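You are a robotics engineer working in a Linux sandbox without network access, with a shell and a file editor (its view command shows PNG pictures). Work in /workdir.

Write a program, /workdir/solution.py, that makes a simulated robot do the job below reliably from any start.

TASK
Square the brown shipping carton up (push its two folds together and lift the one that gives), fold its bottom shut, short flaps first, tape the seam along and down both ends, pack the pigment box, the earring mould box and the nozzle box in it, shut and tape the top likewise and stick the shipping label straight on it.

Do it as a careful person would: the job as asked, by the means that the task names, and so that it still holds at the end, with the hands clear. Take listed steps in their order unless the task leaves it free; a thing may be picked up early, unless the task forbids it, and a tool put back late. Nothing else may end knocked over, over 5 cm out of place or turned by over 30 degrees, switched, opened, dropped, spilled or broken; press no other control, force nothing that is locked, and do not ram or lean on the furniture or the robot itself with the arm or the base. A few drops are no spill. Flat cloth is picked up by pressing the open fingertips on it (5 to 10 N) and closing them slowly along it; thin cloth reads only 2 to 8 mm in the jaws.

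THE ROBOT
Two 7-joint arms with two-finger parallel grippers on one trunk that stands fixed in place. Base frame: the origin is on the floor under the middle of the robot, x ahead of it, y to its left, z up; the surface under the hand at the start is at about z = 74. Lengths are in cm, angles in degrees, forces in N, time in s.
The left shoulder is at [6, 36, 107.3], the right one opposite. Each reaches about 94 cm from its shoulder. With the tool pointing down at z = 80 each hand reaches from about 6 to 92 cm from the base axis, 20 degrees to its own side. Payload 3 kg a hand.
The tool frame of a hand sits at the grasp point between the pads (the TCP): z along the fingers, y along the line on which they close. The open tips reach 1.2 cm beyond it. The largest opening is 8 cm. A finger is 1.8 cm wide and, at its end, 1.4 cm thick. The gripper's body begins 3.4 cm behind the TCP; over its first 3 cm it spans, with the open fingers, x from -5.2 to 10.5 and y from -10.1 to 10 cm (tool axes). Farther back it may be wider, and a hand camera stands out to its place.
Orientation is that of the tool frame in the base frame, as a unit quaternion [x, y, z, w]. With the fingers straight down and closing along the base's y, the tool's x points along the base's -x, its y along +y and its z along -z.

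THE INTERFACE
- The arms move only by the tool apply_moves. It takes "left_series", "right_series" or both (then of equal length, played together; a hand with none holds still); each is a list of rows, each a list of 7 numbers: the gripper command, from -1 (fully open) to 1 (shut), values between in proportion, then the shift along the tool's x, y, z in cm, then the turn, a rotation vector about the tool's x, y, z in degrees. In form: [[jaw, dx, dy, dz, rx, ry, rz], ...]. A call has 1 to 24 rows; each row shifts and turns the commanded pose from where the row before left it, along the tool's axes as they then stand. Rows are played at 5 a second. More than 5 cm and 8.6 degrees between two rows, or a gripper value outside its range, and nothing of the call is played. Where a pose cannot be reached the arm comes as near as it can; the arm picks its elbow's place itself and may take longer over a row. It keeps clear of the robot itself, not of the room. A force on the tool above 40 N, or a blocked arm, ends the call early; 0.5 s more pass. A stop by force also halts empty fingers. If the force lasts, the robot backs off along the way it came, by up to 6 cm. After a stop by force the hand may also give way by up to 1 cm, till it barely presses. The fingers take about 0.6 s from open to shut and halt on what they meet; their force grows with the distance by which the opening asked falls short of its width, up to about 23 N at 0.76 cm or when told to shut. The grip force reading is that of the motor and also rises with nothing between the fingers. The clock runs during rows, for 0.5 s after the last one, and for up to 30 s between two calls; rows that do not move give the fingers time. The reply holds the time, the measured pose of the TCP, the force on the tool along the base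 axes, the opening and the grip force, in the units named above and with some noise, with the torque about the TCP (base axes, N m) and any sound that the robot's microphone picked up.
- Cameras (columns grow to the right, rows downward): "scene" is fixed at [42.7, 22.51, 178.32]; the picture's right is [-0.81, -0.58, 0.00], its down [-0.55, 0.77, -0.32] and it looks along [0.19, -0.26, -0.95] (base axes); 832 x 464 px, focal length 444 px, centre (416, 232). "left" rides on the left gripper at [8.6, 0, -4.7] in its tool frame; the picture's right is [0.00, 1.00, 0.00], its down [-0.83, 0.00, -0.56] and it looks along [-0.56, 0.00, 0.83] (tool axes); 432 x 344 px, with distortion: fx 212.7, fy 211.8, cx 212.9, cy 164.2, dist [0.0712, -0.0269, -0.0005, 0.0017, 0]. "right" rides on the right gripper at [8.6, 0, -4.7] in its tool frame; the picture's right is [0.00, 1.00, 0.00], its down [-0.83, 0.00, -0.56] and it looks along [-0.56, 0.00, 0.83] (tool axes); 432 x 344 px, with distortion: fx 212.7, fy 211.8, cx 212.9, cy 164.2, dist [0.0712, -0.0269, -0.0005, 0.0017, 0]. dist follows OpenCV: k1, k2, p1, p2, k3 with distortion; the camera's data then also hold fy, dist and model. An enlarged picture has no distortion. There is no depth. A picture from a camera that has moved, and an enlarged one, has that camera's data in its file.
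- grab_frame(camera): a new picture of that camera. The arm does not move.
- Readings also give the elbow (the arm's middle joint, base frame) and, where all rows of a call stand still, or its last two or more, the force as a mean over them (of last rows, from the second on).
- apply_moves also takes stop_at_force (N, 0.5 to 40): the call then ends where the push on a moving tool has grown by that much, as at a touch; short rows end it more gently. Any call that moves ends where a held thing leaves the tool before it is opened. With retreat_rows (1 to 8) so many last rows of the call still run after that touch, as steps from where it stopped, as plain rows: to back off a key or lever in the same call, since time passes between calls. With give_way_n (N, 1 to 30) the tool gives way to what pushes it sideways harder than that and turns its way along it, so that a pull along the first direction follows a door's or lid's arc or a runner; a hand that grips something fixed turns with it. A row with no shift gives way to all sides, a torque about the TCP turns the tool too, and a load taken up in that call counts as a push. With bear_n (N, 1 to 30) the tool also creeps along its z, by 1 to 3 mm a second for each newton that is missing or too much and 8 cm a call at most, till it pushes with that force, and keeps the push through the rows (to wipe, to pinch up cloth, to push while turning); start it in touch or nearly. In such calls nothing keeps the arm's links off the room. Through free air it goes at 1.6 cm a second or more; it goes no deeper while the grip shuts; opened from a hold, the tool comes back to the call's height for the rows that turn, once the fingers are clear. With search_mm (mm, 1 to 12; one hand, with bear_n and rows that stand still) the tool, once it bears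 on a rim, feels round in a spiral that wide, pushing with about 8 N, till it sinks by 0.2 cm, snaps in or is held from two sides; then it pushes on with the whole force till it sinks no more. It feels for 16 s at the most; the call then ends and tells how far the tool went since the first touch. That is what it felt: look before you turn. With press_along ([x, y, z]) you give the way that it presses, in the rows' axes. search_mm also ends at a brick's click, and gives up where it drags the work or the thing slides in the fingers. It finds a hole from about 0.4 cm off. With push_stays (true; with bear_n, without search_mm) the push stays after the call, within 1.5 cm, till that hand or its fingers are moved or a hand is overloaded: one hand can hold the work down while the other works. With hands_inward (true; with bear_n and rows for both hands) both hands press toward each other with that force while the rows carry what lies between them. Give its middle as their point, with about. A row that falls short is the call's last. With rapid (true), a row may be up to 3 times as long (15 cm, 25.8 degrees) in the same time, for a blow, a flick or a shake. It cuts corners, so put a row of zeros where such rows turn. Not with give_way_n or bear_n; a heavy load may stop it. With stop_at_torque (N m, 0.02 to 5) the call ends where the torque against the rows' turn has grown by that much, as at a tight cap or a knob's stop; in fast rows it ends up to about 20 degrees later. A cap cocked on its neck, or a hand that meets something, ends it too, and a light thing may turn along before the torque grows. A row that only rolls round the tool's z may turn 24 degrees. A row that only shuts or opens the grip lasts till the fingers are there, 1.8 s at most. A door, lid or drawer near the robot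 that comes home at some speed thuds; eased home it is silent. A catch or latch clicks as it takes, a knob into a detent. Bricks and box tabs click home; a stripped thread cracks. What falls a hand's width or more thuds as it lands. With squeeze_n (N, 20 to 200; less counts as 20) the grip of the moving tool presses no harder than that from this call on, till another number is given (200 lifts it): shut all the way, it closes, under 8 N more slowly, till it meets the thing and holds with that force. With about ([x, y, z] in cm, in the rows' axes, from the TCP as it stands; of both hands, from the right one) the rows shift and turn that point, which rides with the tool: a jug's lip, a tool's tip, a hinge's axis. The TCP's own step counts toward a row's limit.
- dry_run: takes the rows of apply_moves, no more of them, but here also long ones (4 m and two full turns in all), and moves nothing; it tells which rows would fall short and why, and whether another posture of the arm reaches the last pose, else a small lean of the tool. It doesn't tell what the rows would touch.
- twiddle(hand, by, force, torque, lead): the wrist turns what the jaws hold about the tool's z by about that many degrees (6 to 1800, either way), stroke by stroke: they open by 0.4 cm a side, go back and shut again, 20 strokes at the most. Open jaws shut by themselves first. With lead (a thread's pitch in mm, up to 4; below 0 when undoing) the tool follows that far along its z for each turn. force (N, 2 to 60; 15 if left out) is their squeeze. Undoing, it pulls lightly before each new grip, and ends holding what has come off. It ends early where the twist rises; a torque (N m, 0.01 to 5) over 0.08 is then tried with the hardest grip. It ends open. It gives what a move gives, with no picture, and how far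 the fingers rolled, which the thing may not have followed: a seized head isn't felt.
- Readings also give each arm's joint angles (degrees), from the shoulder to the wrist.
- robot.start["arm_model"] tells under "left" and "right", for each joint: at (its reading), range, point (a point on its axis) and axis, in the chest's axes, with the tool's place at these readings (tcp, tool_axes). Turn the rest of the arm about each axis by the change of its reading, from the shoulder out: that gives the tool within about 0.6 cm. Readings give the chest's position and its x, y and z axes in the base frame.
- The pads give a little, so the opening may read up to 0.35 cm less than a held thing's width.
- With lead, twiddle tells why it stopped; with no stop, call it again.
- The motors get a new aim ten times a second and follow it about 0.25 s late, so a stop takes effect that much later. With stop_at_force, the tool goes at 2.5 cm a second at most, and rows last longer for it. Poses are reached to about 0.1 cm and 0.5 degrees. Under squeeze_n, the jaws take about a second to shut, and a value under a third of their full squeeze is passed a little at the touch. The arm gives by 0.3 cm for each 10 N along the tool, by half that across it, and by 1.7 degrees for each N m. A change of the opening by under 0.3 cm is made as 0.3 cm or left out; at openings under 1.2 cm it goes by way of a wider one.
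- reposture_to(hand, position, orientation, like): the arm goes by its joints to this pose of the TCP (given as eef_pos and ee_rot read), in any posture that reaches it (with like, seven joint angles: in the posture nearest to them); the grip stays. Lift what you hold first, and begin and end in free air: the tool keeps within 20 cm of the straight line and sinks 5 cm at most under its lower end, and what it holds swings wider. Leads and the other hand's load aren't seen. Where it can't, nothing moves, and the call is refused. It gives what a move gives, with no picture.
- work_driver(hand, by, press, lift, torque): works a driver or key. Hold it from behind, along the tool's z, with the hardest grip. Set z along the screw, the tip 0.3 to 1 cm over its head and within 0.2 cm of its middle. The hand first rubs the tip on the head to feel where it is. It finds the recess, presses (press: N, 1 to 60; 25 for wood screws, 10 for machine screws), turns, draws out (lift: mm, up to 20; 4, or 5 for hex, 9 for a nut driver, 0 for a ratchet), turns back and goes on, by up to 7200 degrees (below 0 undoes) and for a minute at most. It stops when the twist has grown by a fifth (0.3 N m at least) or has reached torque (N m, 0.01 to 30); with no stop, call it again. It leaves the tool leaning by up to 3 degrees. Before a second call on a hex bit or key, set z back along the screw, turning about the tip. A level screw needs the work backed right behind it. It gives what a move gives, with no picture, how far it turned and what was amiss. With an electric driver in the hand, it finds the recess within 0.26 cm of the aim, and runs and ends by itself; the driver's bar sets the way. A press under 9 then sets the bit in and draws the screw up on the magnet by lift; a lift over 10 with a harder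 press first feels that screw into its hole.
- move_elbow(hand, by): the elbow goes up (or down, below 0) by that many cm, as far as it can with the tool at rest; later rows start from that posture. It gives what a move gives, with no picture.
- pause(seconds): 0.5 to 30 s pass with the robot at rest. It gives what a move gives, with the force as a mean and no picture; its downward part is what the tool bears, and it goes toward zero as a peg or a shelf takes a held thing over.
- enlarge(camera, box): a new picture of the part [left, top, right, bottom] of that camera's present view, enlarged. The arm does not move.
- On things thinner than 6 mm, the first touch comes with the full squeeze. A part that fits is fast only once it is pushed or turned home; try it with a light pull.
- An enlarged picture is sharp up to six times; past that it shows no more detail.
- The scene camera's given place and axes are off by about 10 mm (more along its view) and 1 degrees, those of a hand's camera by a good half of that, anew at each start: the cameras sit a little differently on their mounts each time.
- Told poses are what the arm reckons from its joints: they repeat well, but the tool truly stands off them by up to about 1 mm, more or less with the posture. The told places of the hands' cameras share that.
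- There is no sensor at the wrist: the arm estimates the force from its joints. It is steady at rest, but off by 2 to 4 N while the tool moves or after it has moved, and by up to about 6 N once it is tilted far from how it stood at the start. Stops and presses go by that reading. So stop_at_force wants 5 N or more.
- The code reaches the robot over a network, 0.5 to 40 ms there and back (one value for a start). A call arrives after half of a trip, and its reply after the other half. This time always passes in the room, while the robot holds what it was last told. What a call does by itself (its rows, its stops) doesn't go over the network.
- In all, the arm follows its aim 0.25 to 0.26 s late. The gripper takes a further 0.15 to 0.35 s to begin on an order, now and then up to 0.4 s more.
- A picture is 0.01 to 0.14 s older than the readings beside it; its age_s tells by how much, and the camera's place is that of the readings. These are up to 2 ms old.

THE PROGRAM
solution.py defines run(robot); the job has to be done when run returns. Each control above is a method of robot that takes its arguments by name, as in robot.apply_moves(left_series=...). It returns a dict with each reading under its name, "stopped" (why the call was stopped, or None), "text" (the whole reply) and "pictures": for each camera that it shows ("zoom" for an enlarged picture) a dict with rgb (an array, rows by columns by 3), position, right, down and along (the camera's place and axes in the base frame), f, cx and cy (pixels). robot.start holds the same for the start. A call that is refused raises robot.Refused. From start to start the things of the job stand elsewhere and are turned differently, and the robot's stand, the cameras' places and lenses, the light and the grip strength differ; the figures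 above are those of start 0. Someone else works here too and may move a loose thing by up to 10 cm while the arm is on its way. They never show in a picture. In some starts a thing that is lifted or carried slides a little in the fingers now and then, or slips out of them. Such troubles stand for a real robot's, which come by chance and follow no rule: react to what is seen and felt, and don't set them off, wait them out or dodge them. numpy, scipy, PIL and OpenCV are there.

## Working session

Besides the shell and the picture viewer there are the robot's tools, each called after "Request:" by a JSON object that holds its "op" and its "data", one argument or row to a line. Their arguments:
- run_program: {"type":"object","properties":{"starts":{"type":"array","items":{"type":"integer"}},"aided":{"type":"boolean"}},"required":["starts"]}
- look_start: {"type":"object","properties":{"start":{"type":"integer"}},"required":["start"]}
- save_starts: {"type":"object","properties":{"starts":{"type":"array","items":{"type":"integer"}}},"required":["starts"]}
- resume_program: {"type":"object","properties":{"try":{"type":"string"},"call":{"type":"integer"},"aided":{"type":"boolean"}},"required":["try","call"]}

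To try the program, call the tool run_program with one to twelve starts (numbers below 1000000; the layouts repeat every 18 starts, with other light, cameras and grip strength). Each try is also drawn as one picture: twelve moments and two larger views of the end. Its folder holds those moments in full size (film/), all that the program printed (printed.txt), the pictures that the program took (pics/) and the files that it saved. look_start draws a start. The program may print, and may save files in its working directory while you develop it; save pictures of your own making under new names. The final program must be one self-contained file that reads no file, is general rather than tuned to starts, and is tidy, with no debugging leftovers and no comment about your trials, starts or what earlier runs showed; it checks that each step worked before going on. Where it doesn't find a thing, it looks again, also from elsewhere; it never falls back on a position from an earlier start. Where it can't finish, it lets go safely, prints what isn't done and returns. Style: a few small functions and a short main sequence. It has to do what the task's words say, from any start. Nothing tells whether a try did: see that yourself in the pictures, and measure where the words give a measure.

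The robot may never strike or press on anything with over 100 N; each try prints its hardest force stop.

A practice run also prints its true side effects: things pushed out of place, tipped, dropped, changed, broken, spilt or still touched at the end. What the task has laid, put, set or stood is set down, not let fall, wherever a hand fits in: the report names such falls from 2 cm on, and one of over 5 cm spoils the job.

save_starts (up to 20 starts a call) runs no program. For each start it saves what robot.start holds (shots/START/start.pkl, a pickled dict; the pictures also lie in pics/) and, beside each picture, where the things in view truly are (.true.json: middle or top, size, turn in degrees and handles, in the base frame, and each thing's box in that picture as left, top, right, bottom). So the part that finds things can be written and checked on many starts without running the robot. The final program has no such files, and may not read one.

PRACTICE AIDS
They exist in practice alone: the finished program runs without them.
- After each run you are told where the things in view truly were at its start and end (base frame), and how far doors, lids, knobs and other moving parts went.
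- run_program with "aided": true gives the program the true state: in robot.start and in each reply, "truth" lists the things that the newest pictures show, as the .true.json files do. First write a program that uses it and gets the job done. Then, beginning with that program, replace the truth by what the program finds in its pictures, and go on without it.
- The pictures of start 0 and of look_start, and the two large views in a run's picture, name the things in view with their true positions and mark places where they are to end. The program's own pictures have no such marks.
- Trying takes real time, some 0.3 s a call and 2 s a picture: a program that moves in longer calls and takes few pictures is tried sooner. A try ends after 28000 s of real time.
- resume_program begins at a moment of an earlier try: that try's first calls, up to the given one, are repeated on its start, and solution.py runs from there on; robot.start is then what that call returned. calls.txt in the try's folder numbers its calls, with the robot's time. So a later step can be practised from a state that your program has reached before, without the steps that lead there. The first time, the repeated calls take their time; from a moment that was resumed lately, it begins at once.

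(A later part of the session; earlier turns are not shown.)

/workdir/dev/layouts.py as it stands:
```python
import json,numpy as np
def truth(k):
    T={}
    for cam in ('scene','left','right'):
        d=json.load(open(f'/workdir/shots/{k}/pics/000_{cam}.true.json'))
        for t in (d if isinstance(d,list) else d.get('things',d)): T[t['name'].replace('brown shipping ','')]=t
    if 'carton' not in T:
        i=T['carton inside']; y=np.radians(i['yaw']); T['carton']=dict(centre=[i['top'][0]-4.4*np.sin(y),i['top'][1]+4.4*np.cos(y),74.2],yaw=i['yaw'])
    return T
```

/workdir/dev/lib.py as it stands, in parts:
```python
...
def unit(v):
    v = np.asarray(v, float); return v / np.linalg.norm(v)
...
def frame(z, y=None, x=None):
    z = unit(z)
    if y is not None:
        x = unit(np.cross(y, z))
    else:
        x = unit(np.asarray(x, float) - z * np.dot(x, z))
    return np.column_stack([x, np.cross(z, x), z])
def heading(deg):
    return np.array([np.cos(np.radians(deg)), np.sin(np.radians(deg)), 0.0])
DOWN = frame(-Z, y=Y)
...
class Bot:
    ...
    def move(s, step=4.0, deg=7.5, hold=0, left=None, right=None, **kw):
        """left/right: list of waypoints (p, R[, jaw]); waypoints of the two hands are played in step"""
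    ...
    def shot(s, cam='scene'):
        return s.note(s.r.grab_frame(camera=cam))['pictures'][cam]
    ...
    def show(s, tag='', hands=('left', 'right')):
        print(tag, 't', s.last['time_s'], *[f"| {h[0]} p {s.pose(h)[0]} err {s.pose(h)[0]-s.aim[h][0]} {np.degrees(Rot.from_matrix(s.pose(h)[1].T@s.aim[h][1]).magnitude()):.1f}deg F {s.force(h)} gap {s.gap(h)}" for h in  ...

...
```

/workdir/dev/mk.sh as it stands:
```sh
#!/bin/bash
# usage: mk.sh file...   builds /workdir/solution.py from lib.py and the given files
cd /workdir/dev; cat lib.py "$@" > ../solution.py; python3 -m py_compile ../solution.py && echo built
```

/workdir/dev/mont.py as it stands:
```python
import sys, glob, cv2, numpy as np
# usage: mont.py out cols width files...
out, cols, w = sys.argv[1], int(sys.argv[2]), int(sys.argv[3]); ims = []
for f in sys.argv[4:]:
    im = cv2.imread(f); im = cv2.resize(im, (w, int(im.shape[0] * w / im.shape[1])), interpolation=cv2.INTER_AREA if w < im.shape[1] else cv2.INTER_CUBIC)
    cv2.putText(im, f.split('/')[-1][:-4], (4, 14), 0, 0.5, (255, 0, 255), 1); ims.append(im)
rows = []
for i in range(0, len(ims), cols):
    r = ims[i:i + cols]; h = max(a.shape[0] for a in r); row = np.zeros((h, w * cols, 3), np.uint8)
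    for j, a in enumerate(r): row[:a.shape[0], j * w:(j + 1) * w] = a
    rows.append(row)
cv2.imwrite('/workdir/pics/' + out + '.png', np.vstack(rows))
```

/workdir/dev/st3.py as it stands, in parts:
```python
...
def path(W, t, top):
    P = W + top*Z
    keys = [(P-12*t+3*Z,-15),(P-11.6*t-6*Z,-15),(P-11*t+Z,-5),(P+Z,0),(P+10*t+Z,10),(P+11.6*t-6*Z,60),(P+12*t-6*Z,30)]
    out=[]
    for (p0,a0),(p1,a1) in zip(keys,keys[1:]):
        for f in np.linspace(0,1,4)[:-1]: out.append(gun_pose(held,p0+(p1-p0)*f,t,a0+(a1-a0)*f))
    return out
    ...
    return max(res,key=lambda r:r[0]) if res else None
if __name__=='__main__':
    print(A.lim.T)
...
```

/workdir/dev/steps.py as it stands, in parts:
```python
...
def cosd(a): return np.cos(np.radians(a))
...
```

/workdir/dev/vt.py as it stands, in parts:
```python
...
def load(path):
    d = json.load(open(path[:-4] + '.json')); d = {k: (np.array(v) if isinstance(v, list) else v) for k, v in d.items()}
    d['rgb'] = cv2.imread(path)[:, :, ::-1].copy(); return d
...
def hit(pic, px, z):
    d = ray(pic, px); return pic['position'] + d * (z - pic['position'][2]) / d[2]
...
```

View /workdir/pics/lab.png

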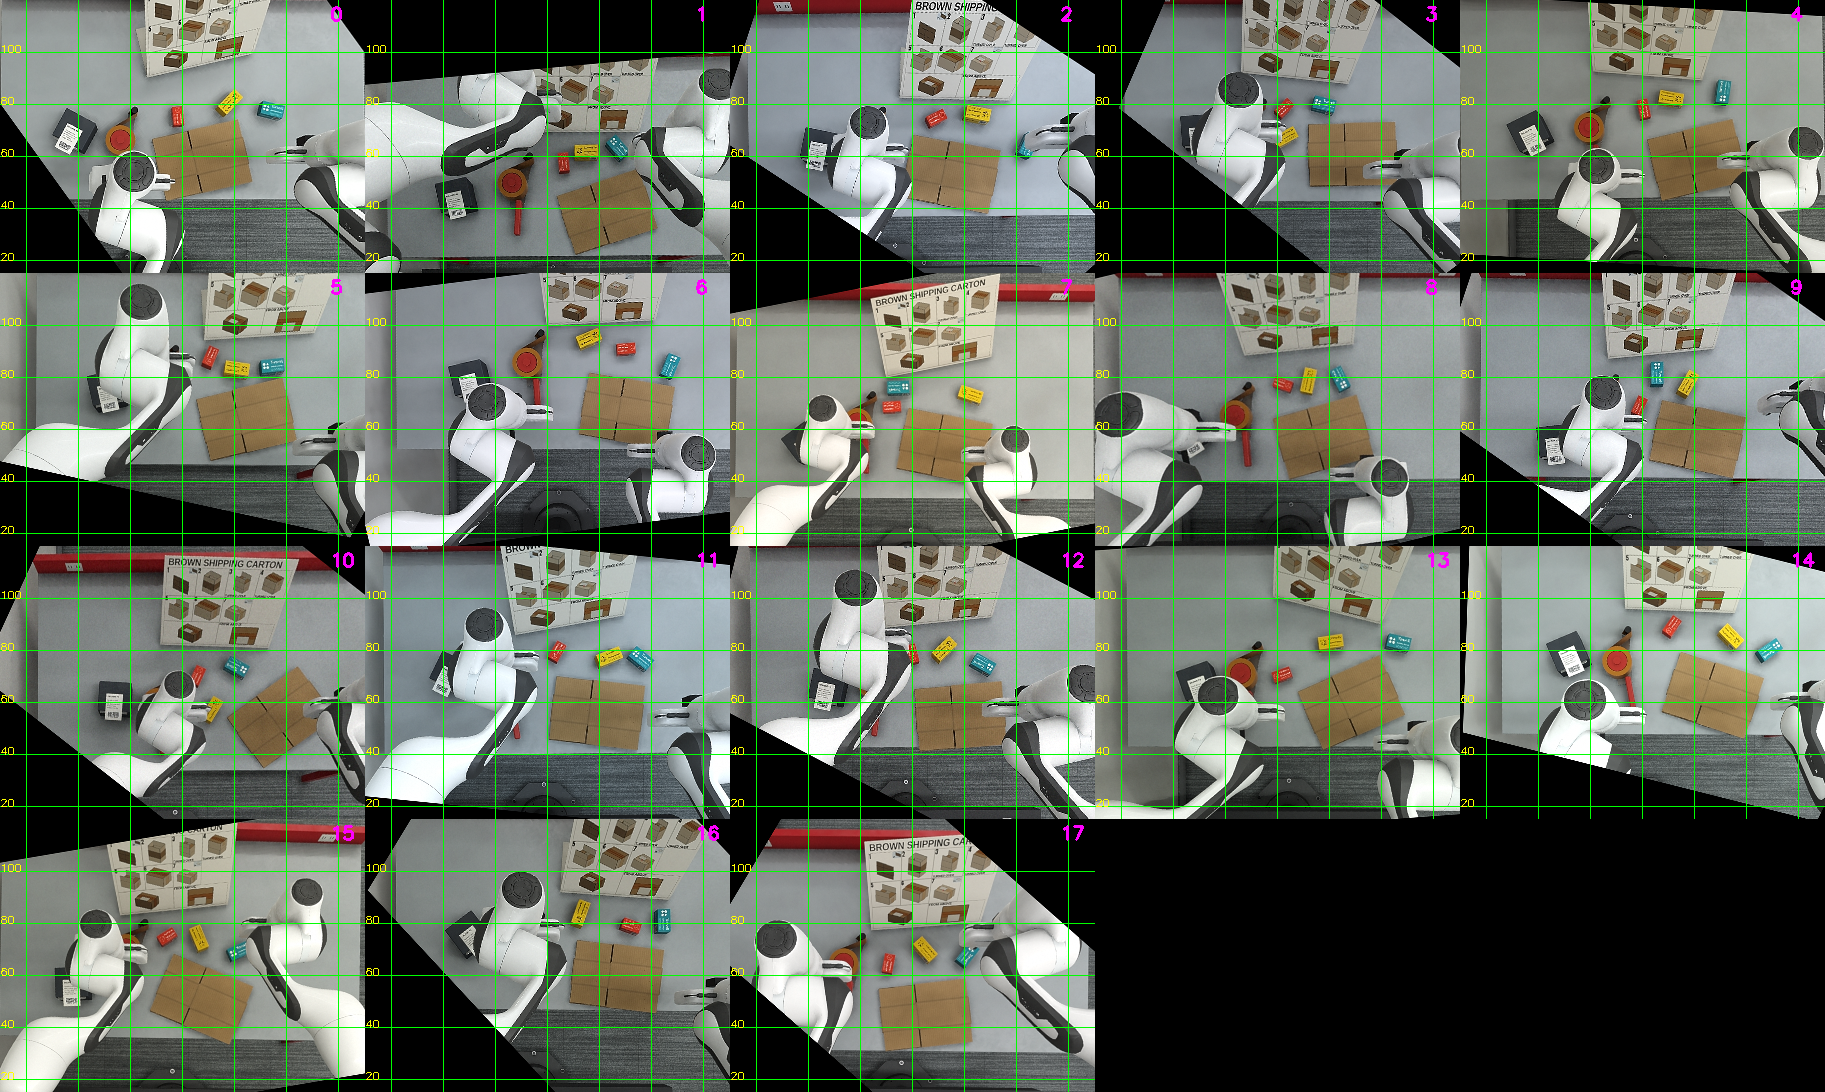

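```bash
cd /workdir; python3 dev/mont.py lab 2 832 shots/7/pics/000_scene.png shots/0/pics/000_scene.png; python3 - <<'E'
import json
for k in (7,0):
    d=json.load(open(f'/workdir/shots/{k}/pics/000_scene.json')); print(d)
d=json.load(open('/workdir/shots/7/pics/000_scene.true.json'))
for t in (d if isinstance(d,list) else d.get('things',d)): print({k:v for k,v in t.items() if 'carton' not in t['name']})
E
```

```text
{'position': [27.4, -0.73, 211.42], 'right': [0.1924, -0.9813, 0.0], 'down': [-0.9562, -0.1875, -0.2248], 'along': [0.2206, 0.0432, -0.9744], 'f': 637.4, 'cx': 416.0, 'cy': 232.0, 'age_s': 0.045}
{'position': [42.7, 22.51, 178.32], 'right': [-0.8111, -0.585, 0.0], 'down': [-0.5547, 0.7691, -0.3174], 'along': [0.1857, -0.2574, -0.9483], 'f': 443.9, 'cx': 416.0, 'cy': 232.0, 'age_s': 0.047}
{}
{'name': 'pigment box', 'centre': [75.8, -23.2, 75.7], 'size': [9.0, 4.5, 3.5], 'yaw': -108.0, 'tilt': 0, 'foot_top_z': [74.0, 77.5], 'box': [526, 174, 573, 213]}
{}
{'name': 'earring mould box', 'centre': [78.5, 4.5, 75.5], 'size': [8.5, 4.8, 3.0], 'yaw': 92.0, 'tilt': 0, 'foot_top_z': [74.0, 77.0], 'box': [411, 145, 451, 174]}
{'name': 'nozzle box', 'centre': [71.0, 7.0, 75.4], 'size': [7.0, 4.0, 2.8], 'yaw': 94.0, 'tilt': 0, 'foot_top_z': [74.0, 76.8], 'box': [397, 176, 431, 200]}
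{'name': 'shipping label', 'centre': [53.4, 37.3, 81.5], 'size': [6.0, 9.5, 0.0], 'yaw': -53.0, 'tilt': 0, 'foot_top_z': [81.4, 81.6]}
{}
{'name': 'red tape gun', 'centre': [60.4, 18.7, 76.9], 'size': [30.7, 12.5, 5.8], 'yaw': 1.0, 'tilt': 0, 'foot_top_z': [74.0, 79.8], 'handles': [[51.1, 16.7, 76.9]], 'box': [336, 156, 393, 291]}
{}
{}
{'name': 'label feeder', 'centre': [56.2, 39.5, 77.7], 'size': [12.0, 11.8, 7.5], 'yaw': -53.0, 'tilt': 0, 'foot_top_z': [74.0, 81.5], 'box': [216, 182, 264, 254]}
{}
{}
{}
{}
{}
```

View /workdir/pics/lab.png

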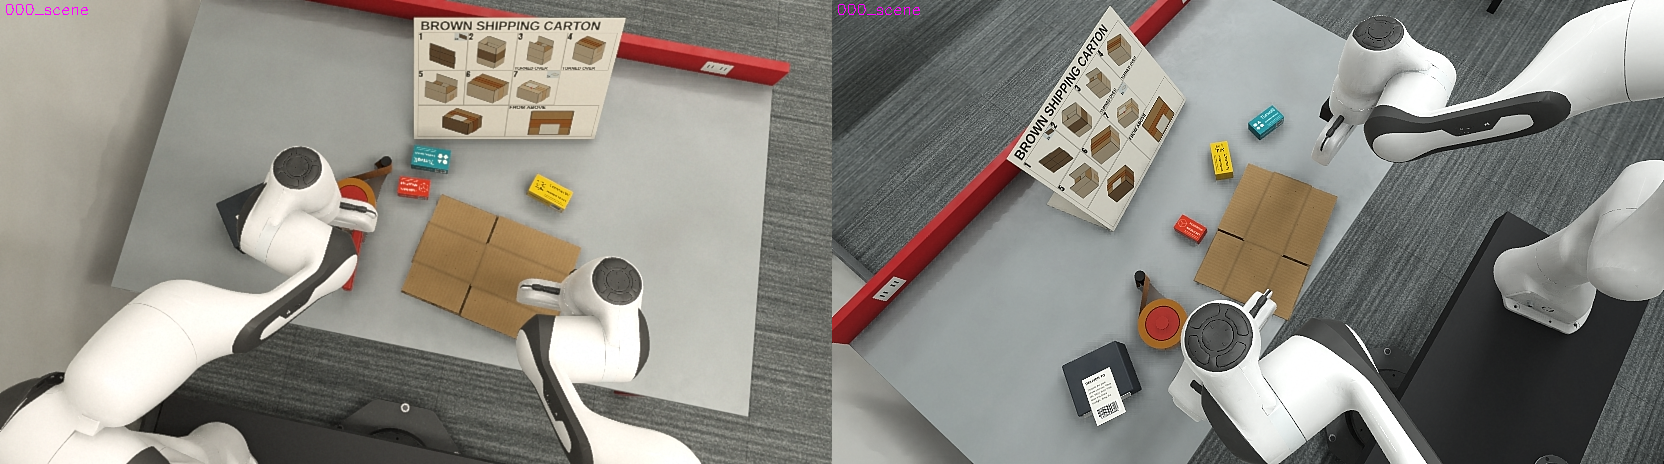

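```bash
cd /workdir; cat > /tmp/a.py <<'E'
import sys; sys.path.insert(0,'/workdir/dev')
from vt import *
from layouts import *
for k,B,Tp in ((7,[(414,138),(595,138)],[(414,17),(626,18)]),(0,[(283,232),(355,94)],[(175,159),(280,7)])):
    p=load(f'/workdir/shots/{k}/pics/000_scene.png'); b=[hit(p,q,74) for q in B]; w=np.linalg.norm(b[0]-b[1])
    z=min(np.arange(74,120,.1),key=lambda z:abs(np.linalg.norm(hit(p,Tp[0],z)-hit(p,Tp[1],z))-w))
    print(k,b,w,z,[hit(p,q,z) for q in Tp], truth(k)['carton']['centre'])
for k in range(18):
    T=truth(k); c=np.array(T['carton']['centre']); u=heading(T['carton']['yaw']); F=c+7*u
    print(k,F[:2],T['carton']['yaw'],[(np.round(np.array(T[n]['centre'])-F)[:2].astype(int).tolist(),int(T[n]['yaw']%180)) for n in ('pigment box','earring mould box','nozzle box','red tape gun') if n in T])
E
python3 /tmp/a.py
```

```text
7 [array([80.11, 10.06, 74.  ]), array([ 88.08, -30.62,  74.  ])] 41.457719486301876 99.39999999999856 [array([95.03, 12.92, 99.4 ]), array([102.8 , -27.79,  99.4 ])] [57.5, -6.6, 74.2]
0 [array([89.86, 13.48, 74.  ]), array([100.36, -28.58,  74.  ])] 43.347278707218564 96.7999999999987 [array([107.95,  16.48,  96.8 ]), array([116.76, -25.94,  96.8 ])] [59.3, -1.7, 74.2]
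0 [60.87 -8.52] -77.0 [([21, -10], 136), ([19, -26], 76), ([16, 9], 5), ([3, 30], 4)]
1 [ 37.85 -23.91] -73.0 [([23, 8], 90), ([24, -4], 40), ([19, 17], 5), ([6, 36], 176)]
2 [ 52.06 -14.37] -101.0 [([22, -9], 79), ([10, -28], 155), ([21, 6], 115), ([9, 32], 175)]
3 [ 64.12 -30.5 ] -89.0 [([6, 26], 118), ([19, 11], 76), ([17, 27], 135), ([5, 41], 173)]
4 [ 60.07 -22.12] -77.0 [([23, 10], 79), ([25, -10], 171), ([19, 20], 11), ([8, 40], 176)]
5 [ 62.99 -22.79] -76.0 [([18, 4], 82), ([20, -9], 96), ([23, 14], 157), ([11, 34], 173)]
6 [ 65.88 -31.39] -100.0 [([27, 15], 113), ([17, -16], 158), ([23, 0], 94), ([14, 36], 4)]
7 [ 56.16 -13.47] -101.0 [([20, -10], 72), ([22, 18], 92), ([15, 20], 94), ([4, 32], 1)]
8 [ 57.31 -19.66] -75.0 [([21, 5], 167), ([22, -6], 27), ([20, 15], 70), ([4, 31], 4)]
9 [ 56.14 -22.25] -102.0 [([21, 4], 151), ([25, 16], 1), ([12, 23], 156), ([7, 37], 0)]
10 [ 56.12 -35.93] -55.0 [([3, 27], 148), ([19, 17], 60), ([16, 32], 155), ([1, 47], 178)]
11 [ 56.35 -17.95] -97.0 [([20, -4], 111), ([20, -16], 50), ([23, 15], 149), ([5, 34], 8)]
12 [ 52.49 -18.08] -86.0 [([25, 6], 134), ([20, -8], 59), ([24, 19], 14), ([8, 33], 172)]
13 [ 57.45 -27.09] -66.0 [([22, 8], 98), ([22, -17], 77), ([10, 26], 109), ([6, 40], 178)]
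14 [ 61.04 -27.96] -108.0 [([22, -6], 45), ([17, -21], 125), ([25, 16], 145), ([8, 35], 11)]
15 [51.28 -9.69] -112.0 [([23, 2], 24), ([18, -14], 115), ([23, 14], 123), ([14, 28], 176)]
16 [ 58.87 -26.66] -96.0 [([23, 15], 161), ([21, -17], 2), ([19, -5], 72), ([7, 34], 3)]
17 [44.85 -4.25] -83.0 [([24, 1], 42), ([23, -15], 143), ([19, 14], 170), ([15, 30], 175)]
```

```bash
cd /workdir/dev; cat > e25.py <<'E'
def run(robot):
    b = Bot(robot); R = frame(-Z + .3 * X, y=Y)
    b.move(left=([45, 45, 110], DOWN), right=[([70, -15, 105], R, 1), ([87.5, -10, 95], R, 1)])
    r = b.move(right=([87.5, -10, 77], R, 1), step=1, stop_at_force=6); b.show('sign', ['right']); b.shot(); print(r['stopped'])
    b.move(right=([70, -15, 105], R, 1))
E
./mk.sh steps.py e25.py
```

```text
built
```

Request:
{"op": "run_program", "data": {
  "starts": [7],
  "aided": true
}}

```text
start 7: the program crashed; ended at 11 s after 2 calls; force stops 0; side effects: none; picture: runs/064_start7/film.png
truly, at the start (base frame, cm): brown shipping carton middle [57.5, -6.6, 74.2], turned -101.0 degrees; pigment box middle [75.8, -23.2, 75.7], turned -108.0 degrees; brown shipping carton inside top [53.1, -5.8, 81.3], turned -101.0 degrees; earring mould box middle [78.5, 4.5, 75.5], turned 92.0 degrees; nozzle box middle [71.0, 7.0, 75.4], turned 94.0 degrees; shipping label middle [53.4, 37.3, 81.5], turned -53.0 degrees; brown shipping carton back bottom flap middle [46.4, -18.7, 75.1], turned to 0.0 degrees (shut 90.0, open 0.0); red tape gun middle [60.4, 18.7, 76.9], turned 1.0 degrees; brown shipping carton back wall middle [54.8, -20.4, 75.1], turned to 178.0 degrees (shut 90.0, open 0.0); brown shipping carton back top flap middle [63.3, -22.0, 75.1], turned to 0.0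 degrees (shut 90.0, open 0.0); label feeder middle [56.2, 39.5, 77.7], turned -53.0 degrees; brown shipping carton front bottom flap middle [49.0, -5.0, 74.2], turned to 0.0 degrees (shut 90.0, open 0.0); brown shipping carton left bottom flap middle [50.0, -2.1, 74.8], turned to 0.0 degrees (shut 90.0, open 0.0); brown shipping carton left wall middle [58.1, -3.7, 74.8], turned to 2.0 degrees (shut 90.0, open 0.0); brown shipping carton front top flap middle [66.0, -8.3, 74.2], turned to 0.0 degrees (shut 90.0, open 0.0); brown shipping carton left top flap middle [66.2, -5.3, 74.8], turned to 0.0 degrees (shut 90.0, open 0.0)
truly, at the end (base frame, cm): brown shipping carton middle [57.5, -6.6, 74.2], turned -101.0 degrees; pigment box middle [75.8, -23.2, 75.7], turned -108.0 degrees; brown shipping carton inside top [53.1, -5.8, 81.3], turned -101.0 degrees; earring mould box middle [78.5, 4.5, 75.5], turned 92.0 degrees; nozzle box middle [71.0, 7.0, 75.4], turned 94.0 degrees; shipping label middle [53.4, 37.3, 81.5], turned -53.0 degrees; leaflet middle [96.6, -9.3, 87.3], turned -78.0 degrees; brown shipping carton front top flap middle [66.0, -8.3, 74.2], turned to 0.0 degrees (shut 90.0, open 0.0); brown shipping carton left top flap middle [66.2, -5.3, 74.8], turned to 0.0 degrees (shut 90.0, open 0.0); brown shipping carton back top flap middle [63.3, -22.0, 75.1], turned to 0.0 degrees (shut 90.0, open 0.0); brown shipping carton left wall middle [58.1, -3.7, 74.8], turned to 2.0 degrees (shut 90.0, open 0.0); brown shipping carton back wall middle [54.8, -20.4, 75.1], turned to 178.0 degrees (shut 90.0, open 0.0); label feeder middle [56.2, 39.5, 77.7], turned -53.0 degrees; red tape gun middle [60.4, 18.7, 76.9], turned 1.0 degrees; brown shipping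 carton left bottom flap middle [50.0, -2.1, 74.8], turned to 0.0 degrees (shut 90.0, open 0.0); brown shipping carton front bottom flap middle [49.0, -5.0, 74.2], turned to 0.0 degrees (shut 90.0, open 0.0)
truly, parts that move: brown shipping carton back bottom flap turns from 90 (shut) to 0 (open) degrees: 0 at the start, 0 to 0 on the way, 0 at the end; brown shipping carton back wall turns from 90 (shut) to 0 (open) degrees: 178 at the start, 178 to 178 on the way, 178 at the end; brown shipping carton back top flap turns from 90 (shut) to 0 (open) degrees: 0 at the start, 0 to 0 on the way, 0 at the end; brown shipping carton front bottom flap turns from 90 (shut) to 0 (open) degrees: 0 at the start, 0 to 0 on the way, 0 at the end; brown shipping carton left bottom flap turns from 90 (shut) to 0 (open) degrees: 0 at the start, 0 to 0 on the way, 0 at the end; brown shipping carton left wall turns from 90 (shut) to 0 (open) degrees: 2 at the start, 2 to 2 on the way, 2 at the end; brown shipping carton front top flap turns from 90 (shut) to 0 (open) degrees: 0 at the start, 0 to 0 on the way, 0 at the end; brown shipping carton left top flap turns from 90 (shut) to 0 (open) degrees: 0 at the start, 0 to 0 on the way, 0 at the end
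  >> right hand out of reach, approached as far as the arm can: row 17 (row 17: the arm is stretched; short by 1.1 cm and 0.0 degrees)
Traceback (most recent call last):
  File "solution.py", line 210, in run
    r = b.move(right=([87.5, -10, 77], R, 1), step=1, stop_at_force=6); b.show('sign', ['right']); b.shot(); print(r['stopped'])
  File "solution.py", line 97, in move
    return s.play(out, hold=hold, **kw)
           ~~~~~~^^^^^^^^^^^^^^^^^^^^^^
  File "solution.py", line 73, in play
    if 'out of reach' in r['text']: raise RuntimeError('held back')
                                    ^^^^^^^^^^^^^^^^^^^^^^^^^^^^^^^
RuntimeError: held back
```

```bash
cd /workdir/dev
cat > st5.py <<'E'
from lib import *
from layouts import truth
import itertools
sind=lambda a: np.sin(np.radians(a)); cosd=lambda a: np.cos(np.radians(a))
SH=dict(left=np.array([6,36,107.3]),right=np.array([6,-36,107.3]))
def block(o,A,lo,hi): return o+np.array(list(itertools.product(*zip(lo,hi))))@np.asarray(A)
def dist(P,B):
    E=B[[4,2,1]]-B[0]; q=np.clip((P-B[0])@E.T/(E*E).sum(1),0,1); return np.linalg.norm(B[0]+q@E-P,axis=1)
BALLS=np.array([(0,y,z,2.6) for y in (-7.8,-4,0,4,7.8) for z in (-5.8,-8.5)]+[(9,0,-6.9,2.6),(5,0,-8.5,1.5),(-4,0,-6.4,2.3)]+[(0,0,z,5.2) for z in (-14,-19,-24)])
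def arm(h,p,R,gap):
    B=np.vstack([BALLS,[(0,sg*(gap/2+.7),z,.9) for sg in (1,-1) for z in (.3,-2)]]); P=p+B[:,:3]@R.T
    w=p-20.7*R[:,2]; d=SH[h]-w; w=w+8.8*unit(d-R[:,2]*(d@R[:,2])); d=SH[h]-w; L=np.linalg.norm(d)
    a=np.degrees(np.arccos(np.clip((L*L+39.3**2-32.7**2)/(2*L*39.3),-1,1))); f=unit(d)*cosd(a)+unit(Z-unit(d)*(unit(d)@Z))*sind(a)
    return np.vstack([P,[w+k*f for k in (0,8,16,24,32)]]),np.r_[B[:,3],[6]*5],L
def carton(W,t,fl=-53):
    s=np.cross(Z,t); out=[block(W,[t,s,Z],(-10.4,-7.4,0),(10.4,7.4,10.3))]
    for sg in (1,-1):
        out.append(block(W+sg*10*t+9.95*Z,[sg*t,s,Z],(0,-7,0),(.4,7,7)))
        up=cosd(fl)*Z-sind(fl)*sg*s; out.append(block(W+sg*7*s+10.3*Z,[t,up,np.cross(t,up)],(-10,0,-.3),(10,7,.3)))
    return out
NAMES=('pigment box','earring mould box','nozzle box')
def solid(T,n):
    b=T[n]; a=heading(b['yaw']); sz=np.array(b['size']); return block(np.array(b['centre']),[a,np.cross(Z,a),Z],-sz/2,sz/2)
def options(T,n,W,t):
    obs=carton(W,t)+[solid(T,m) for m in NAMES[NAMES.index(n)+1:]]
    g=T['red tape gun']; a=heading(g['yaw']); A=[a,np.cross(Z,a),Z]; gc=np.array(g['centre'])
    obs+=[block(gc,A,(-2,-4.8,-2.9),(9,6.3,2.9)),block(gc,A,(9,-6.4,-2.9),(15.4,-1,2.9)),block(gc,A,(-15.4,-2.9,-2.9),(-2,-.8,1.5))]
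    b=T[n]; L,w,hh=b['size']; out=[]
    for h in SH:
        for sg in (1,-1):
            for pitch in (22,0,-22):
                x=sg*heading(b['yaw']); R=frame(-Z*cosd(pitch)-x*sind(pitch),x=x)
                p=np.array(b['centre'])+(L/2-1.5)*x*np.sign(pitch)+(hh/2-.8)*Z-1.2*R[:,2]
                cl=99
                for dz in (0,4,8):
                    P,r,reach=arm(h,p+dz*Z,R,w+1.6); cl=min(cl,min((dist(P,B)-r).min() for B in obs))
                if arm(h,p,R,w)[2]<71 and arm(h,W+8*Z,DOWN,4)[2]<67: out.append((round(cl,1),h[0],sg,pitch))
    return sorted(out,reverse=True)
if __name__=='__main__':
  for k in range(18):
    T=truth(k); F=np.array(T['carton']['centre'])+7*heading(T['carton']['yaw']); F[2]=74
    for n in NAMES:
        row=[]
        for d,hd in (((0,0),15),((-3,0),15),((-3,-8),15),((-3,8),15),((-5,0),90)):
            o=options(T,n,F+[*d,0],heading(hd)); row.append(' '.join('%4.1f%s%+3d'%(c,h,p) for c,h,s,p in ([max([q for q in o if q[3]==pp],default=(-9,'-',0,pp)) for pp in (22,0,-22)])))
        print('%2d %s'%(k,n[:3]),' | '.join(row))
E
python3 st5.py
```

```text
 0 pig -2.4r+22  3.7r +0 -2.0r-22 | -0.4r+22  4.5r +0 -0.4r-22 | -1.0r+22  2.5r +0 -1.0r-22 | -1.0r+22  6.3r +0  0.9r-22 |  0.7r+22  5.3r +0  1.1r-22
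 0 ear 15.6r+22 10.8r +0 12.6r-22 | 16.3r+22 11.6r +0 14.1r-22 |  8.6r+22  3.9r +0  8.5r-22 | 24.0r+22 19.3r +0 21.1r-22 | 16.9r+22 11.9r +0 15.2r-22
 0 noz -5.0r+22 -9.0- +0 -5.0r-22 | -2.6r+22 -9.0- +0 -2.1r-22 | -1.2r+22 -9.0- +0  0.6l-22 | -4.1r+22 -9.0- +0 -4.1r-22 | -3.4r+22 -9.0- +0 -3.4r-22
 1 pig  2.4r+22  3.6l +0  2.4r-22 |  2.4r+22  5.4l +0  2.4r-22 |  2.4r+22  5.4r +0  2.9r-22 |  2.4r+22  4.4l +0  2.9r-22 |  2.4r+22  4.6r +0  2.9r-22
 1 ear  8.8r+22  2.2r +0  7.6r-22 |  8.8r+22  3.9r +0  8.8r-22 |  8.8r+22  5.0r +0  8.8r-22 |  8.8r+22  5.6r +0  8.8r-22 |  8.8r+22  6.5r +0  8.8r-22
 1 noz  1.8r+22  2.3l +0  1.8r-22 |  1.8r+22  2.3r +0  2.6l-22 |  2.6l+22  2.3r +0  2.6l-22 |  1.8r+22  2.3r +0  1.8r-22 |  2.1l+22  2.3r +0  2.1l-22
 2 pig  1.2r+22 -1.1r +0  1.2r-22 |  2.3r+22  1.8r +0  3.9r-22 |  1.5r+22  2.8r +0  3.9r-22 |  4.6r+22  4.9r +0  9.4r-22 |  3.8r+22  3.7r +0  3.9r-22
 2 ear 12.3r+22  8.8r +0 12.3r-22 | 13.6r+22  9.5r +0 13.6r-22 |  7.6r+22  2.5r +0  6.2r-22 | 20.8r+22 17.2r +0 20.8r-22 | 14.6r+22 10.1r +0 14.6r-22
 2 noz  1.5r+22  0.6r +0  1.5r-22 |  3.7r+22  2.6r +0  3.7r-22 |  4.7l+22  4.0r +0  5.1l-22 |  3.1r+22  1.9r +0  3.1r-22 |  5.3r+22  3.2r +0  5.3r-22
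 3 pig  0.6r+22  2.8r +0  0.8r-22 |  0.0r+22  2.8r +0  0.8r-22 |  2.8r+22  2.8r +0  2.8r-22 | -0.2r+22 -1.5r +0  0.8r-22 |  1.7r+22  2.8r +0  1.7r-22
 3 ear -2.0r+22  1.3r +0 -2.0r-22 | -1.3r+22  2.5r +0 -1.3r-22 | -1.0r+22  5.7r +0 -1.0r-22 | -1.2r+22  1.6r +0 -1.2r-22 | -0.7r+22  2.1r +0 -0.7r-22
 3 noz -2.3r+22 -9.0- +0  0.1r-22 | -2.3r+22 -9.0- +0  0.1r-22 | -2.3r+22 -9.0- +0  0.1r-22 | -2.3r+22 -9.0- +0  0.1r-22 | -2.3r+22 -9.0- +0  0.1r-22
 4 pig -0.9r+22 -9.0- +0 -0.9r-22 |  0.3r+22 -9.0- +0  0.3r-22 |  1.7r+22 -9.0- +0  1.7r-22 |  1.6r+22 -9.0- +0  1.6r-22 |  2.2r+22 -9.0- +0  2.6r-22
 4 ear -1.7r+22 -9.0- +0 -1.1r-22 | -1.3r+22 -9.0- +0 -1.3r-22 | -3.3r+22 -9.0- +0 -3.3r-22 |  2.1r+22 -9.0- +0  2.1r-22 | -1.3r+22 -9.0- +0 -1.3r-22
 4 noz -1.5r+22 -9.0- +0 -1.5r-22 | -1.6r+22 -9.0- +0 -1.6r-22 |  2.7r+22 -9.0- +0  2.7r-22 | -1.7l+22 -9.0- +0 -0.5l-22 | -1.8r+22 -9.0- +0 -1.8r-22
 5 pig -2.6r+22 -1.6r +0 -2.6r-22 | -1.3r+22  1.3r +0 -1.3r-22 | -0.5r+22  2.8r +0 -0.5r-22 | -2.5r+22 -0.8r +0 -2.5r-22 | -0.4r+22  0.1r +0 -0.4r-22
 5 ear  2.7r+22 -1.9r +0  2.7r-22 |  3.5r+22 -0.5r +0  3.5r-22 |  1.2r+22  0.8r +0  1.2r-22 | 11.1r+22  5.7r +0  7.9r-22 |  4.5r+22  1.5r +0  4.5r-22
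 5 noz -0.4r+22 -9.0- +0 -0.4r-22 | -0.5r+22 -9.0- +0 -0.5r-22 |  1.3r+22 -9.0- +0  1.3r-22 | -2.7r+22 -9.0- +0 -2.7r-22 |  0.3r+22 -9.0- +0  0.3r-22
 6 pig -9.0-+22 -9.0- +0 -9.0--22 | -9.0-+22 -9.0- +0 -9.0--22 | -9.0-+22 -9.0- +0 -9.0--22 | -9.0-+22 -9.0- +0 -9.0--22 | -9.0-+22 -9.0- +0 -9.0--22
 6 ear -2.4r+22  2.6r +0 -2.2r-22 | -2.6r+22  3.7r +0 -1.6r-22 | -4.1r+22  1.5r +0 -4.1r-22 |  2.4r+22  6.3r +0  2.4r-22 | -3.2r+22  4.5r +0 -3.2r-22
 6 noz -9.0-+22 -9.0- +0 -9.0--22 | -9.0-+22 -9.0- +0 -9.0--22 | -9.0-+22 -9.0- +0 -9.0--22 | -9.0-+22 -9.0- +0 -9.0--22 | -9.0-+22 -9.0- +0 -9.0--22
 7 pig -0.0r+22 -2.6r +0 -0.0r-22 |  2.9r+22  0.2r +0  2.9r-22 |  4.9r+22  1.9r +0  4.9r-22 |  8.1r+22  3.4r +0  8.1r-22 |  3.7r+22  1.9r +0  3.7r-22
 7 ear  0.6r+22  0.5l +0  0.6r-22 |  1.2r+22  0.5l +0  1.2r-22 |  1.5r+22  0.5l +0  1.5r-22 |  1.2r+22  0.5l +0  1.2r-22 |  1.9r+22  0.5l +0  1.9r-22
 7 noz -1.6r+22  1.8r +0 -0.6l-22 |  1.3l+22  1.8r +0  1.3l-22 |  5.8l+22  1.8r +0  4.8l-22 | -1.3l+22  0.2r +0 -0.6l-22 |  1.7l+22  1.8r +0  1.7l-22
 8 pig -2.6r+22  1.6r +0 -1.7r-22 | -1.2r+22  1.6r +0 -0.7l-22 | -1.1r+22  1.6r +0 -1.1r-22 | -2.6r+22  1.6r +0 -0.9r-22 | -2.3r+22  1.6r +0  0.1r-22
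 8 ear -2.9r+22  2.1r +0 -2.9r-22 | -1.2r+22  3.0r +0 -1.2r-22 | -2.1r+22  2.9r +0 -0.9r-22 |  0.2r+22  5.7r +0  0.2r-22 | -2.7r+22  4.9r +0 -2.7r-22
 8 noz -2.2r+22  2.1r +0 -2.2r-22 | -2.3r+22  3.8r +0 -2.3r-22 | -0.9r+22  5.6r +0 -0.9r-22 | -2.4r+22  2.5r +0 -2.4r-22 | -0.2r+22  4.3r +0 -0.2r-22
 9 pig -1.9r+22  1.9r +0 -1.9r-22 | -1.3r+22  3.1r +0 -1.3r-22 |  0.2r+22  4.4r +0  0.2r-22 | -1.2r+22  2.5r +0 -0.5r-22 | -1.0r+22  4.6r +0  0.0r-22
 9 ear -2.1r+22 -9.0- +0 -2.1r-22 |  3.4l+22 -9.0- +0  3.4l-22 |  1.9r+22 -9.0- +0  1.9r-22 | -0.6l+22 -9.0- +0 -0.6l-22 |  3.5l+22 -9.0- +0  3.9l-22
 9 noz  1.0r+22  0.4r +0  1.0r-22 |  1.0r+22  0.8r +0  1.0r-22 |  1.0r+22  0.8r +0  1.0r-22 |  1.0r+22  0.6r +0  1.0r-22 |  1.0r+22  0.8r +0  1.0r-22
10 pig  4.1r+22  4.5r +0  4.1r-22 |  4.1r+22  3.7r +0  4.1r-22 |  4.1r+22  5.8r +0  4.1r-22 |  0.3r+22 -2.6r +0  0.3r-22 |  4.1r+22  5.8r +0  4.1r-22
10 ear -1.0r+22  3.3r +0 -1.0r-22 | -2.2r+22  4.4r +0 -2.2r-22 |  0.3r+22  8.4r +0  0.3r-22 | -1.4r+22  2.4r +0 -1.4r-22 | -0.7r+22  5.0r +0 -0.7r-22
10 noz  0.1r+22  1.9r +0  0.1r-22 |  0.1r+22  1.9r +0  0.1r-22 |  0.1r+22  1.9r +0  0.1r-22 |  0.1r+22  1.9r +0  0.1r-22 |  0.1r+22  1.9r +0  0.1r-22
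11 pig  0.9r+22 -1.8r +0  0.9r-22 |  2.2r+22  1.1r +0  2.9r-22 |  2.2r+22  2.8r +0  2.9r-22 |  2.2r+22  3.6r +0  2.9r-22 |  2.2r+22  2.7r +0  2.9r-22
11 ear  2.4r+22 -0.6r +0  2.4r-22 |  5.1r+22  1.6r +0  5.1r-22 |  5.0r+22  2.4r +0  5.0r-22 | 10.7r+22  7.7r +0 10.7r-22 |  7.0r+22  3.6r +0  7.0r-22
11 noz  3.2l+22 -9.0- +0  3.2l-22 |  3.8l+22 -9.0- +0  3.8l-22 |  3.8r+22 -9.0- +0  3.8r-22 | -0.5l+22 -9.0- +0 -0.5l-22 |  3.6l+22 -9.0- +0  3.6l-22
12 pig  1.3l+22  4.1r +0  1.3l-22 |  3.2l+22  5.4r +0  3.2l-22 |  3.9r+22  5.4r +0  3.9r-22 | -0.2r+22  5.0r +0 -0.2r-22 |  3.9l+22  5.4r +0  3.9l-22
12 ear  2.1r+22 -1.7r +0  2.1r-22 |  5.0r+22  1.3r +0  5.0r-22 |  6.3r+22  1.6r +0  6.3r-22 |  4.6r+22  1.4r +0  4.6r-22 |  5.4r+22  2.6r +0  5.4r-22
12 noz  0.1l+22  0.6r +0  0.1l-22 |  0.1l+22  0.6r +0  0.1l-22 |  0.1r+22  0.6r +0  0.1r-22 | -0.5l+22  0.6r +0 -0.5l-22 |  0.1l+22  0.6r +0  0.1l-22
13 pig  3.2r+22  2.4r +0  3.2r-22 |  4.7r+22  4.3r +0  4.7r-22 |  5.2r+22  5.7r +0  8.0r-22 |  3.3r+22  3.0r +0  3.3r-22 |  4.6r+22  3.8r +0  4.6r-22
13 ear  8.1r+22  3.3r +0  8.1r-22 |  8.9r+22  4.6r +0  8.9r-22 |  4.1r+22  2.1r +0  4.1r-22 | 16.6r+22 11.8r +0 15.4r-22 |  9.4r+22  5.9r +0  9.4r-22
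13 noz  1.0r+22  2.9r +0  1.0r-22 |  0.9r+22  2.9r +0  0.9r-22 |  4.5r+22  2.9r +0  4.5r-22 | -2.3r+22 -1.2r +0 -0.3r-22 |  1.0r+22  2.9r +0  1.0r-22
14 pig -2.6r+22  2.0r +0 -2.6r-22 | -0.2r+22  2.9r +0 -0.2r-22 | -0.9r+22  3.2r +0 -0.8r-22 |  1.3r+22  3.6r +0  1.3r-22 | -0.4r+22  5.2r +0 -0.4r-22
14 ear -2.4r+22  5.9r +0 -0.7r-22 | -2.6r+22  7.0r +0  0.0r-22 | -2.1r+22  2.2r +0 -1.7r-22 |  4.6r+22 13.4r +0  4.6r-22 | -1.7r+22  7.1r +0 -1.6r-22
14 noz  1.4r+22 -9.0- +0  1.4r-22 |  2.8r+22 -9.0- +0  2.8r-22 |  4.5r+22 -9.0- +0  4.5r-22 | -0.4r+22 -9.0- +0 -0.4r-22 |  2.0r+22 -9.0- +0  2.0r-22
15 pig -2.6r+22  2.3r +0 -1.6r-22 | -1.8r+22  3.9r +0 -1.2l-22 | -0.7l+22  4.3r +0 -0.7l-22 | -0.2r+22  4.3r +0 -0.2r-22 | -0.5l+22  4.3r +0  1.0l-22
15 ear  6.4r+22  1.5r +0  2.3r-22 |  8.7r+22  4.5r +0  5.1r-22 |  3.4r+22 -0.9r +0  3.4r-22 | 14.5r+22  8.7r +0  9.8r-22 | 10.5r+22  5.2r +0  7.2r-22
15 noz -2.3l+22  1.8l +0  0.1l-22 | -2.3l+22  1.8l +0  0.1l-22 | -2.3l+22  1.8l +0  0.1l-22 | -2.3l+22  1.8l +0  0.1l-22 | -2.3l+22  1.8l +0  0.1l-22
16 pig -0.1r+22 -9.0- +0 -0.1r-22 |  0.0r+22 -9.0- +0  0.0r-22 |  2.7r+22 -9.0- +0  2.7r-22 | -2.2r+22 -9.0- +0 -2.2r-22 |  0.2r+22 -9.0- +0  0.2r-22
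16 ear -1.1r+22  3.5r +0 -1.1r-22 |  0.1r+22  3.5r +0  0.1r-22 | -2.4r+22  2.7r +0 -2.1r-22 |  3.6r+22  3.5r +0  3.6r-22 | -0.1r+22  3.5r +0 -0.1r-22
16 noz -0.0r+22 -2.6r +0 -0.0r-22 |  2.9r+22  0.3r +0  2.9r-22 |  4.4r+22  1.5r +0  4.4r-22 |  2.4r+22 -0.6r +0  2.4r-22 |  2.8r+22  1.3r +0  2.8r-22
17 pig  4.0l+22  4.6l +0  4.0l-22 |  4.0l+22  6.4l +0  4.0l-22 |  4.0l+22  6.4r +0  4.0l-22 |  4.0l+22  6.1r +0  4.0l-22 |  4.0l+22  6.4r +0  4.0l-22
17 ear 10.9r+22  5.1r +0  6.3r-22 | 13.6r+22  7.2r +0  9.0r-22 | 11.4r+22  4.4r +0  8.9r-22 | 18.3r+22 12.5r +0 13.7r-22 | 15.5r+22  7.9r +0 11.0r-22
17 noz  0.6l+22  1.5r +0  0.6l-22 |  0.6l+22  1.5r +0  1.0l-22 |  1.0l+22  1.5r +0  1.0l-22 |  0.6l+22  1.5r +0  0.6l-22 |  1.0l+22  1.5r +0  1.0l-22
```

```bash
cd /workdir; grep -n "^\[" runs/048*/printed.txt | head; grep -n "^\[" runs/029*/printed.txt | head -4; python3 - <<'E'
import pickle
s=pickle.load(open('/workdir/shots/0/start.pkl','rb'))
print([k for k in s]); print([j['range'] for j in s['arm_model']['left']['joints']] if 'joints' in s['arm_model']['left'] else s['arm_model']['left'].keys())
print({k:(v if k!='rgb' else v.shape) for k,v in s['pictures']['left'].items()})
E
sed -n 1,30p dev/kin.py
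```

```text
3:[  47.9   36.3  -25.9  121.9  126.7   71.8 -150.6] [  -1.3   45.5   -1.7   97.9   68.7   89.8 -145.7]
10:[ 33.7  24.5  -8.9 122.1 118.5  59.1  32.1] [  5.7  36.   -8.7 102.7  72.9  93.   38.4]
['stopped', 'text', 'time_s', 'left_eef_pos', 'left_ee_rot', 'left_ft_force', 'left_wrist_torque', 'left_finger_gap', 'left_gripper_force', 'left_joint angles', 'left_elbow', 'right_eef_pos', 'right_ee_rot', 'right_ft_force', 'right_wrist_torque', 'right_finger_gap', 'right_gripper_force', 'right_joint angles', 'right_elbow', 'chest position', 'chest axes', 'pictures', 'arm_model']
dict_keys(['at', 'range', 'point', 'axis', 'slides', 'tcp', 'tool_axes'])
{'position': array([ 40.64,  20.28, 108.84]), 'right': array([2.e-03, 1.e+00, 7.e-04]), 'down': array([ 0.8282, -0.0021,  0.5605]), 'along': array([ 5.605e-01, -5.000e-04, -8.283e-01]), 'f': 212.7, 'cx': 212.9, 'cy': 164.2, 'fy': 211.8, 'dist': array([ 0.0712, -0.0269, -0.0005,  0.0017,  0.    ]), 'model': 'radial', 'age_s': 0.051, 'rgb': (344, 432, 3)}
import pickle, numpy as np
from scipy.spatial.transform import Rotation as Rot
_s = pickle.load(open('/workdir/shots/0/start.pkl', 'rb'))
class Arm:
    def __init__(s, model, chest):
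        s.at = np.array(model['at']); s.lim = np.array(model['range']); s.pt = np.array(model['point']) + chest
        s.ax = np.array(model['axis']); s.ax /= np.linalg.norm(s.ax, axis=1)[:, None]
        s.tcp = np.array(model['tcp']) + chest; s.R = Rot.from_matrix(np.array(model['tool_axes']).T).as_matrix()
        s.K = [np.array([[0, -a[2], a[1]], [a[2], 0, -a[0]], [-a[1], a[0], 0]]) for a in s.ax]; s.K2 = [k @ k for k in s.K]
    def fk(s, q):
        R, t = np.eye(3), np.zeros(3); pts, axs = [], []
        for i, d in enumerate(np.radians(q - s.at)):
            pts.append(R @ s.pt[i] + t); axs.append(R @ s.ax[i])
            Q = np.eye(3) + np.sin(d) * s.K[i] + (1 - np.cos(d)) * s.K2[i]
            t = t + R @ (s.pt[i] - Q @ s.pt[i]); R = R @ Q
        return R @ s.tcp + t, R @ s.R, np.array(pts), np.array(axs)
    def ik(s, p, R, q, iters=60, centre=0.05):
        q = np.array(q, float); mid = s.lim.mean(1); half = (s.lim[:, 1] - s.lim[:, 0]) / 2
        for it in range(iters):
            a, A, pts, axs = s.fk(q)
            e = np.r_[(p - a) / 30, Rot.from_matrix(R @ A.T).as_rotvec()]
            if np.linalg.norm(e) < 1e-3 and it > 3: break
            J = np.vstack([np.cross(axs, a - pts).T / 30, axs.T])
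            Ji = J.T @ np.linalg.inv(J @ J.T + 1e-3 * np.eye(6))
            n = (q - mid) / half
            dq = Ji @ e + (np.eye(7) - Ji @ J) @ (-centre * n ** 5 * 4)
            q = np.clip(q + np.degrees(dq * min(1, 0.4 / np.abs(dq).max())), s.lim[:, 0] + 1, s.lim[:, 1] - 1)
        return q, np.linalg.norm(e)
    def margin(s, q): return np.minimum(q - s.lim[:, 0], s.lim[:, 1] - q).min()
ARM = {h: Arm(_s['arm_model'][h], np.array(_s['chest position'])) for h in ('left', 'right')}
```

```bash
cd /workdir; python3 -c "
import pickle
s=pickle.load(open('/workdir/shots/0/start.pkl','rb')); print(s['arm_model']['left']['range'], s['arm_model']['right']['range'])"; grep -l fold_short2 dev/e*.py; grep -h "fold_short2\|close_long\|swing(" dev/e*.py | cut -c1-260; sed -n 1,25p runs/053*/printed.txt | cut -c1-170
```

```text
[[-164.0, 164.0], [-99.0, 99.0], [-164.0, 164.0], [6.0, 174.0], [-164.0, 164.0], [-33.0, 179.0], [-209.0, 119.0]] [[-164.0, 164.0], [-99.0, 99.0], [-164.0, 164.0], [6.0, 174.0], [-164.0, 164.0], [-33.0, 179.0], [-209.0, 119.0]]
    swing(b, W, X, W, s, 24.1)
  >> taken
[ 61.64 -10.77  74.  ] [-0.97 -0.24 -0.  ] [-0.24  0.97 -0.  ]
edge t 478.2 | r p [ 51.51 -13.27  92.22] err [0.04 0.03 0.17] 0.3deg F [1.1 0.9 4.7] gap 0.0
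crease t 482.1 | r p [ 57.98 -11.65  83.39] err [-0.07  0.01  0.04] 0.4deg F [0.6 0.8 2.4] gap 0.0
 BBF=90 BTF=-53 BW=91 FBF=90 FTF=-53 LBF=90 LTF=111 LW=89 RBF=90 RW=89 | c ([59.7, -3.8, 79.2], 14.0, 90) | in ([61.5, -10.8, 74.8], 14.0)
 BBF=90 BTF=-53 BW=91 FBF=90 FTF=-53 LBF=90 LTF=65 LW=89 RTF=0 RW=89 | c ([59.7, -3.9, 79.2], 14.0, 90) | in ([61.4, -10.8, 74.8], 14.0)
edge t 497.7 | r p [71.85 -8.5  92.25] err [ 0.24 -0.17  0.2 ] 0.2deg F [-0.3  2.2  5.9] gap 0.0
crease t 501.6 | r p [ 65.18 -10.16  83.28] err [ 0.15 -0.19 -0.07] 0.2deg F [0.  1.8 2.8] gap 0.0
 BBF=90 BTF=-53 BW=91 FBF=90 FTF=-53 LBF=90 LTF=69 RBF=90 RTF=112 RW=89 | c ([59.7, -3.8, 79.2], 14.0, 90) | in ([61.5, -10.8, 74.8], 14.0)
 BBF=90 BTF=-53 BW=91 FBF=90 FTF=-53 LTF=65 LW=89 RBF=90 RTF=65 RW=89 | c ([59.7, -3.8, 79.2], 14.0, 90) | in ([61.5, -10.8, 74.8], 14.0)
held t 519.6 | l p [60.96  2.91 85.31] err [-0.13 -0.1   0.22] 0.4deg F [ 1.5  0.6 -1.3] gap 0.0 | r p [ 62.17 -13.89  84.69] err [-0.02 -0.11 -0.01] 0.7deg F [-0.9 -0.5 
 BBF=90 BTF=-53 BW=91 FBF=90 FTF=-53 LBF=90 LTF=98 LW=89 RTF=98 RW=89 | c ([59.7, -3.8, 79.2], 14.0, 90) | in ([61.5, -10.8, 74.8], 14.0)
50 t 523.0 | l p [63.11 -5.71 88.77] err [-0.16  0.02  0.37] 0.3deg F [0.3 5.2 0.6] gap 0.0 | r p [ 62.21 -13.98  84.65] err [ 0.02 -0.2  -0.05] 0.8deg F [ 0.9 -0.7  4.1]
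 BBF=90 BTF=-53 BW=91 FBF=90 FTF=47 LBF=90 LTF=99 LW=89 RTF=98 RW=89 | c ([59.8, -3.9, 79.3], 14.0, 90) | in ([61.6, -10.8, 74.8], 14.0)
 BBF=90 BTF=-53 BW=91 FBF=90 FTF=44 LTF=87 LW=89 RBF=90 RTF=86 RW=89 | c ([59.9, -4.2, 79.2], 14.0, 90) | in ([61.6, -11.1, 74.8], 14.0)
90 t 527.5 | l p [63.56 -7.59 85.97] err [-0.11 -0.27  0.72] 0.5deg F [ 2.7 -2.   6.6] gap 0.0 | r p [ 62.74 -28.47  99.  ] err [-0.01 -0.05 -0.09] 0.4deg F [0.2 1.  3.5]
 BBF=90 BTF=-53 BW=91 FBF=90 FTF=90 LTF=90 LW=89 RBF=90 RTF=90 RW=89 | c ([59.9, -4.1, 79.2], 14.0, 90) | in ([61.6, -11.1, 74.8], 14.0)
both t 534.5 | l p [63.49 -7.42 85.95] err [-0.18 -0.1   0.7 ] 0.3deg F [-2.   2.   6.1] gap 0.0 | r p [ 59.23 -14.51  85.93] err [ 0.03 -0.3   0.68] 0.5deg F [-2.5 -5.2 
 BBF=90 BTF=90 BW=91 FBF=90 FTF=90 LBF=90 LTF=90 LW=89 RTF=90 RW=89 | c ([59.9, -3.9, 79.2], 13.0, 90) | in ([61.4, -10.9, 74.8], 13.0)
 BBF=90 BTF=50 BW=91 FBF=90 FTF=50 LBF=90 LTF=87 LW=89 RTF=87 RW=89 | c ([59.8, -3.8, 79.2], 13.0, 90) | in ([61.4, -10.8, 74.8], 13.0)
 BTF=50 BW=91 LTF=87 LW=89 | c ([59.8, -3.8, 79.2], 13.0, 90) | in ([61.4, -10.8, 74.8], 13.0)
Traceback (most recent call last):
```

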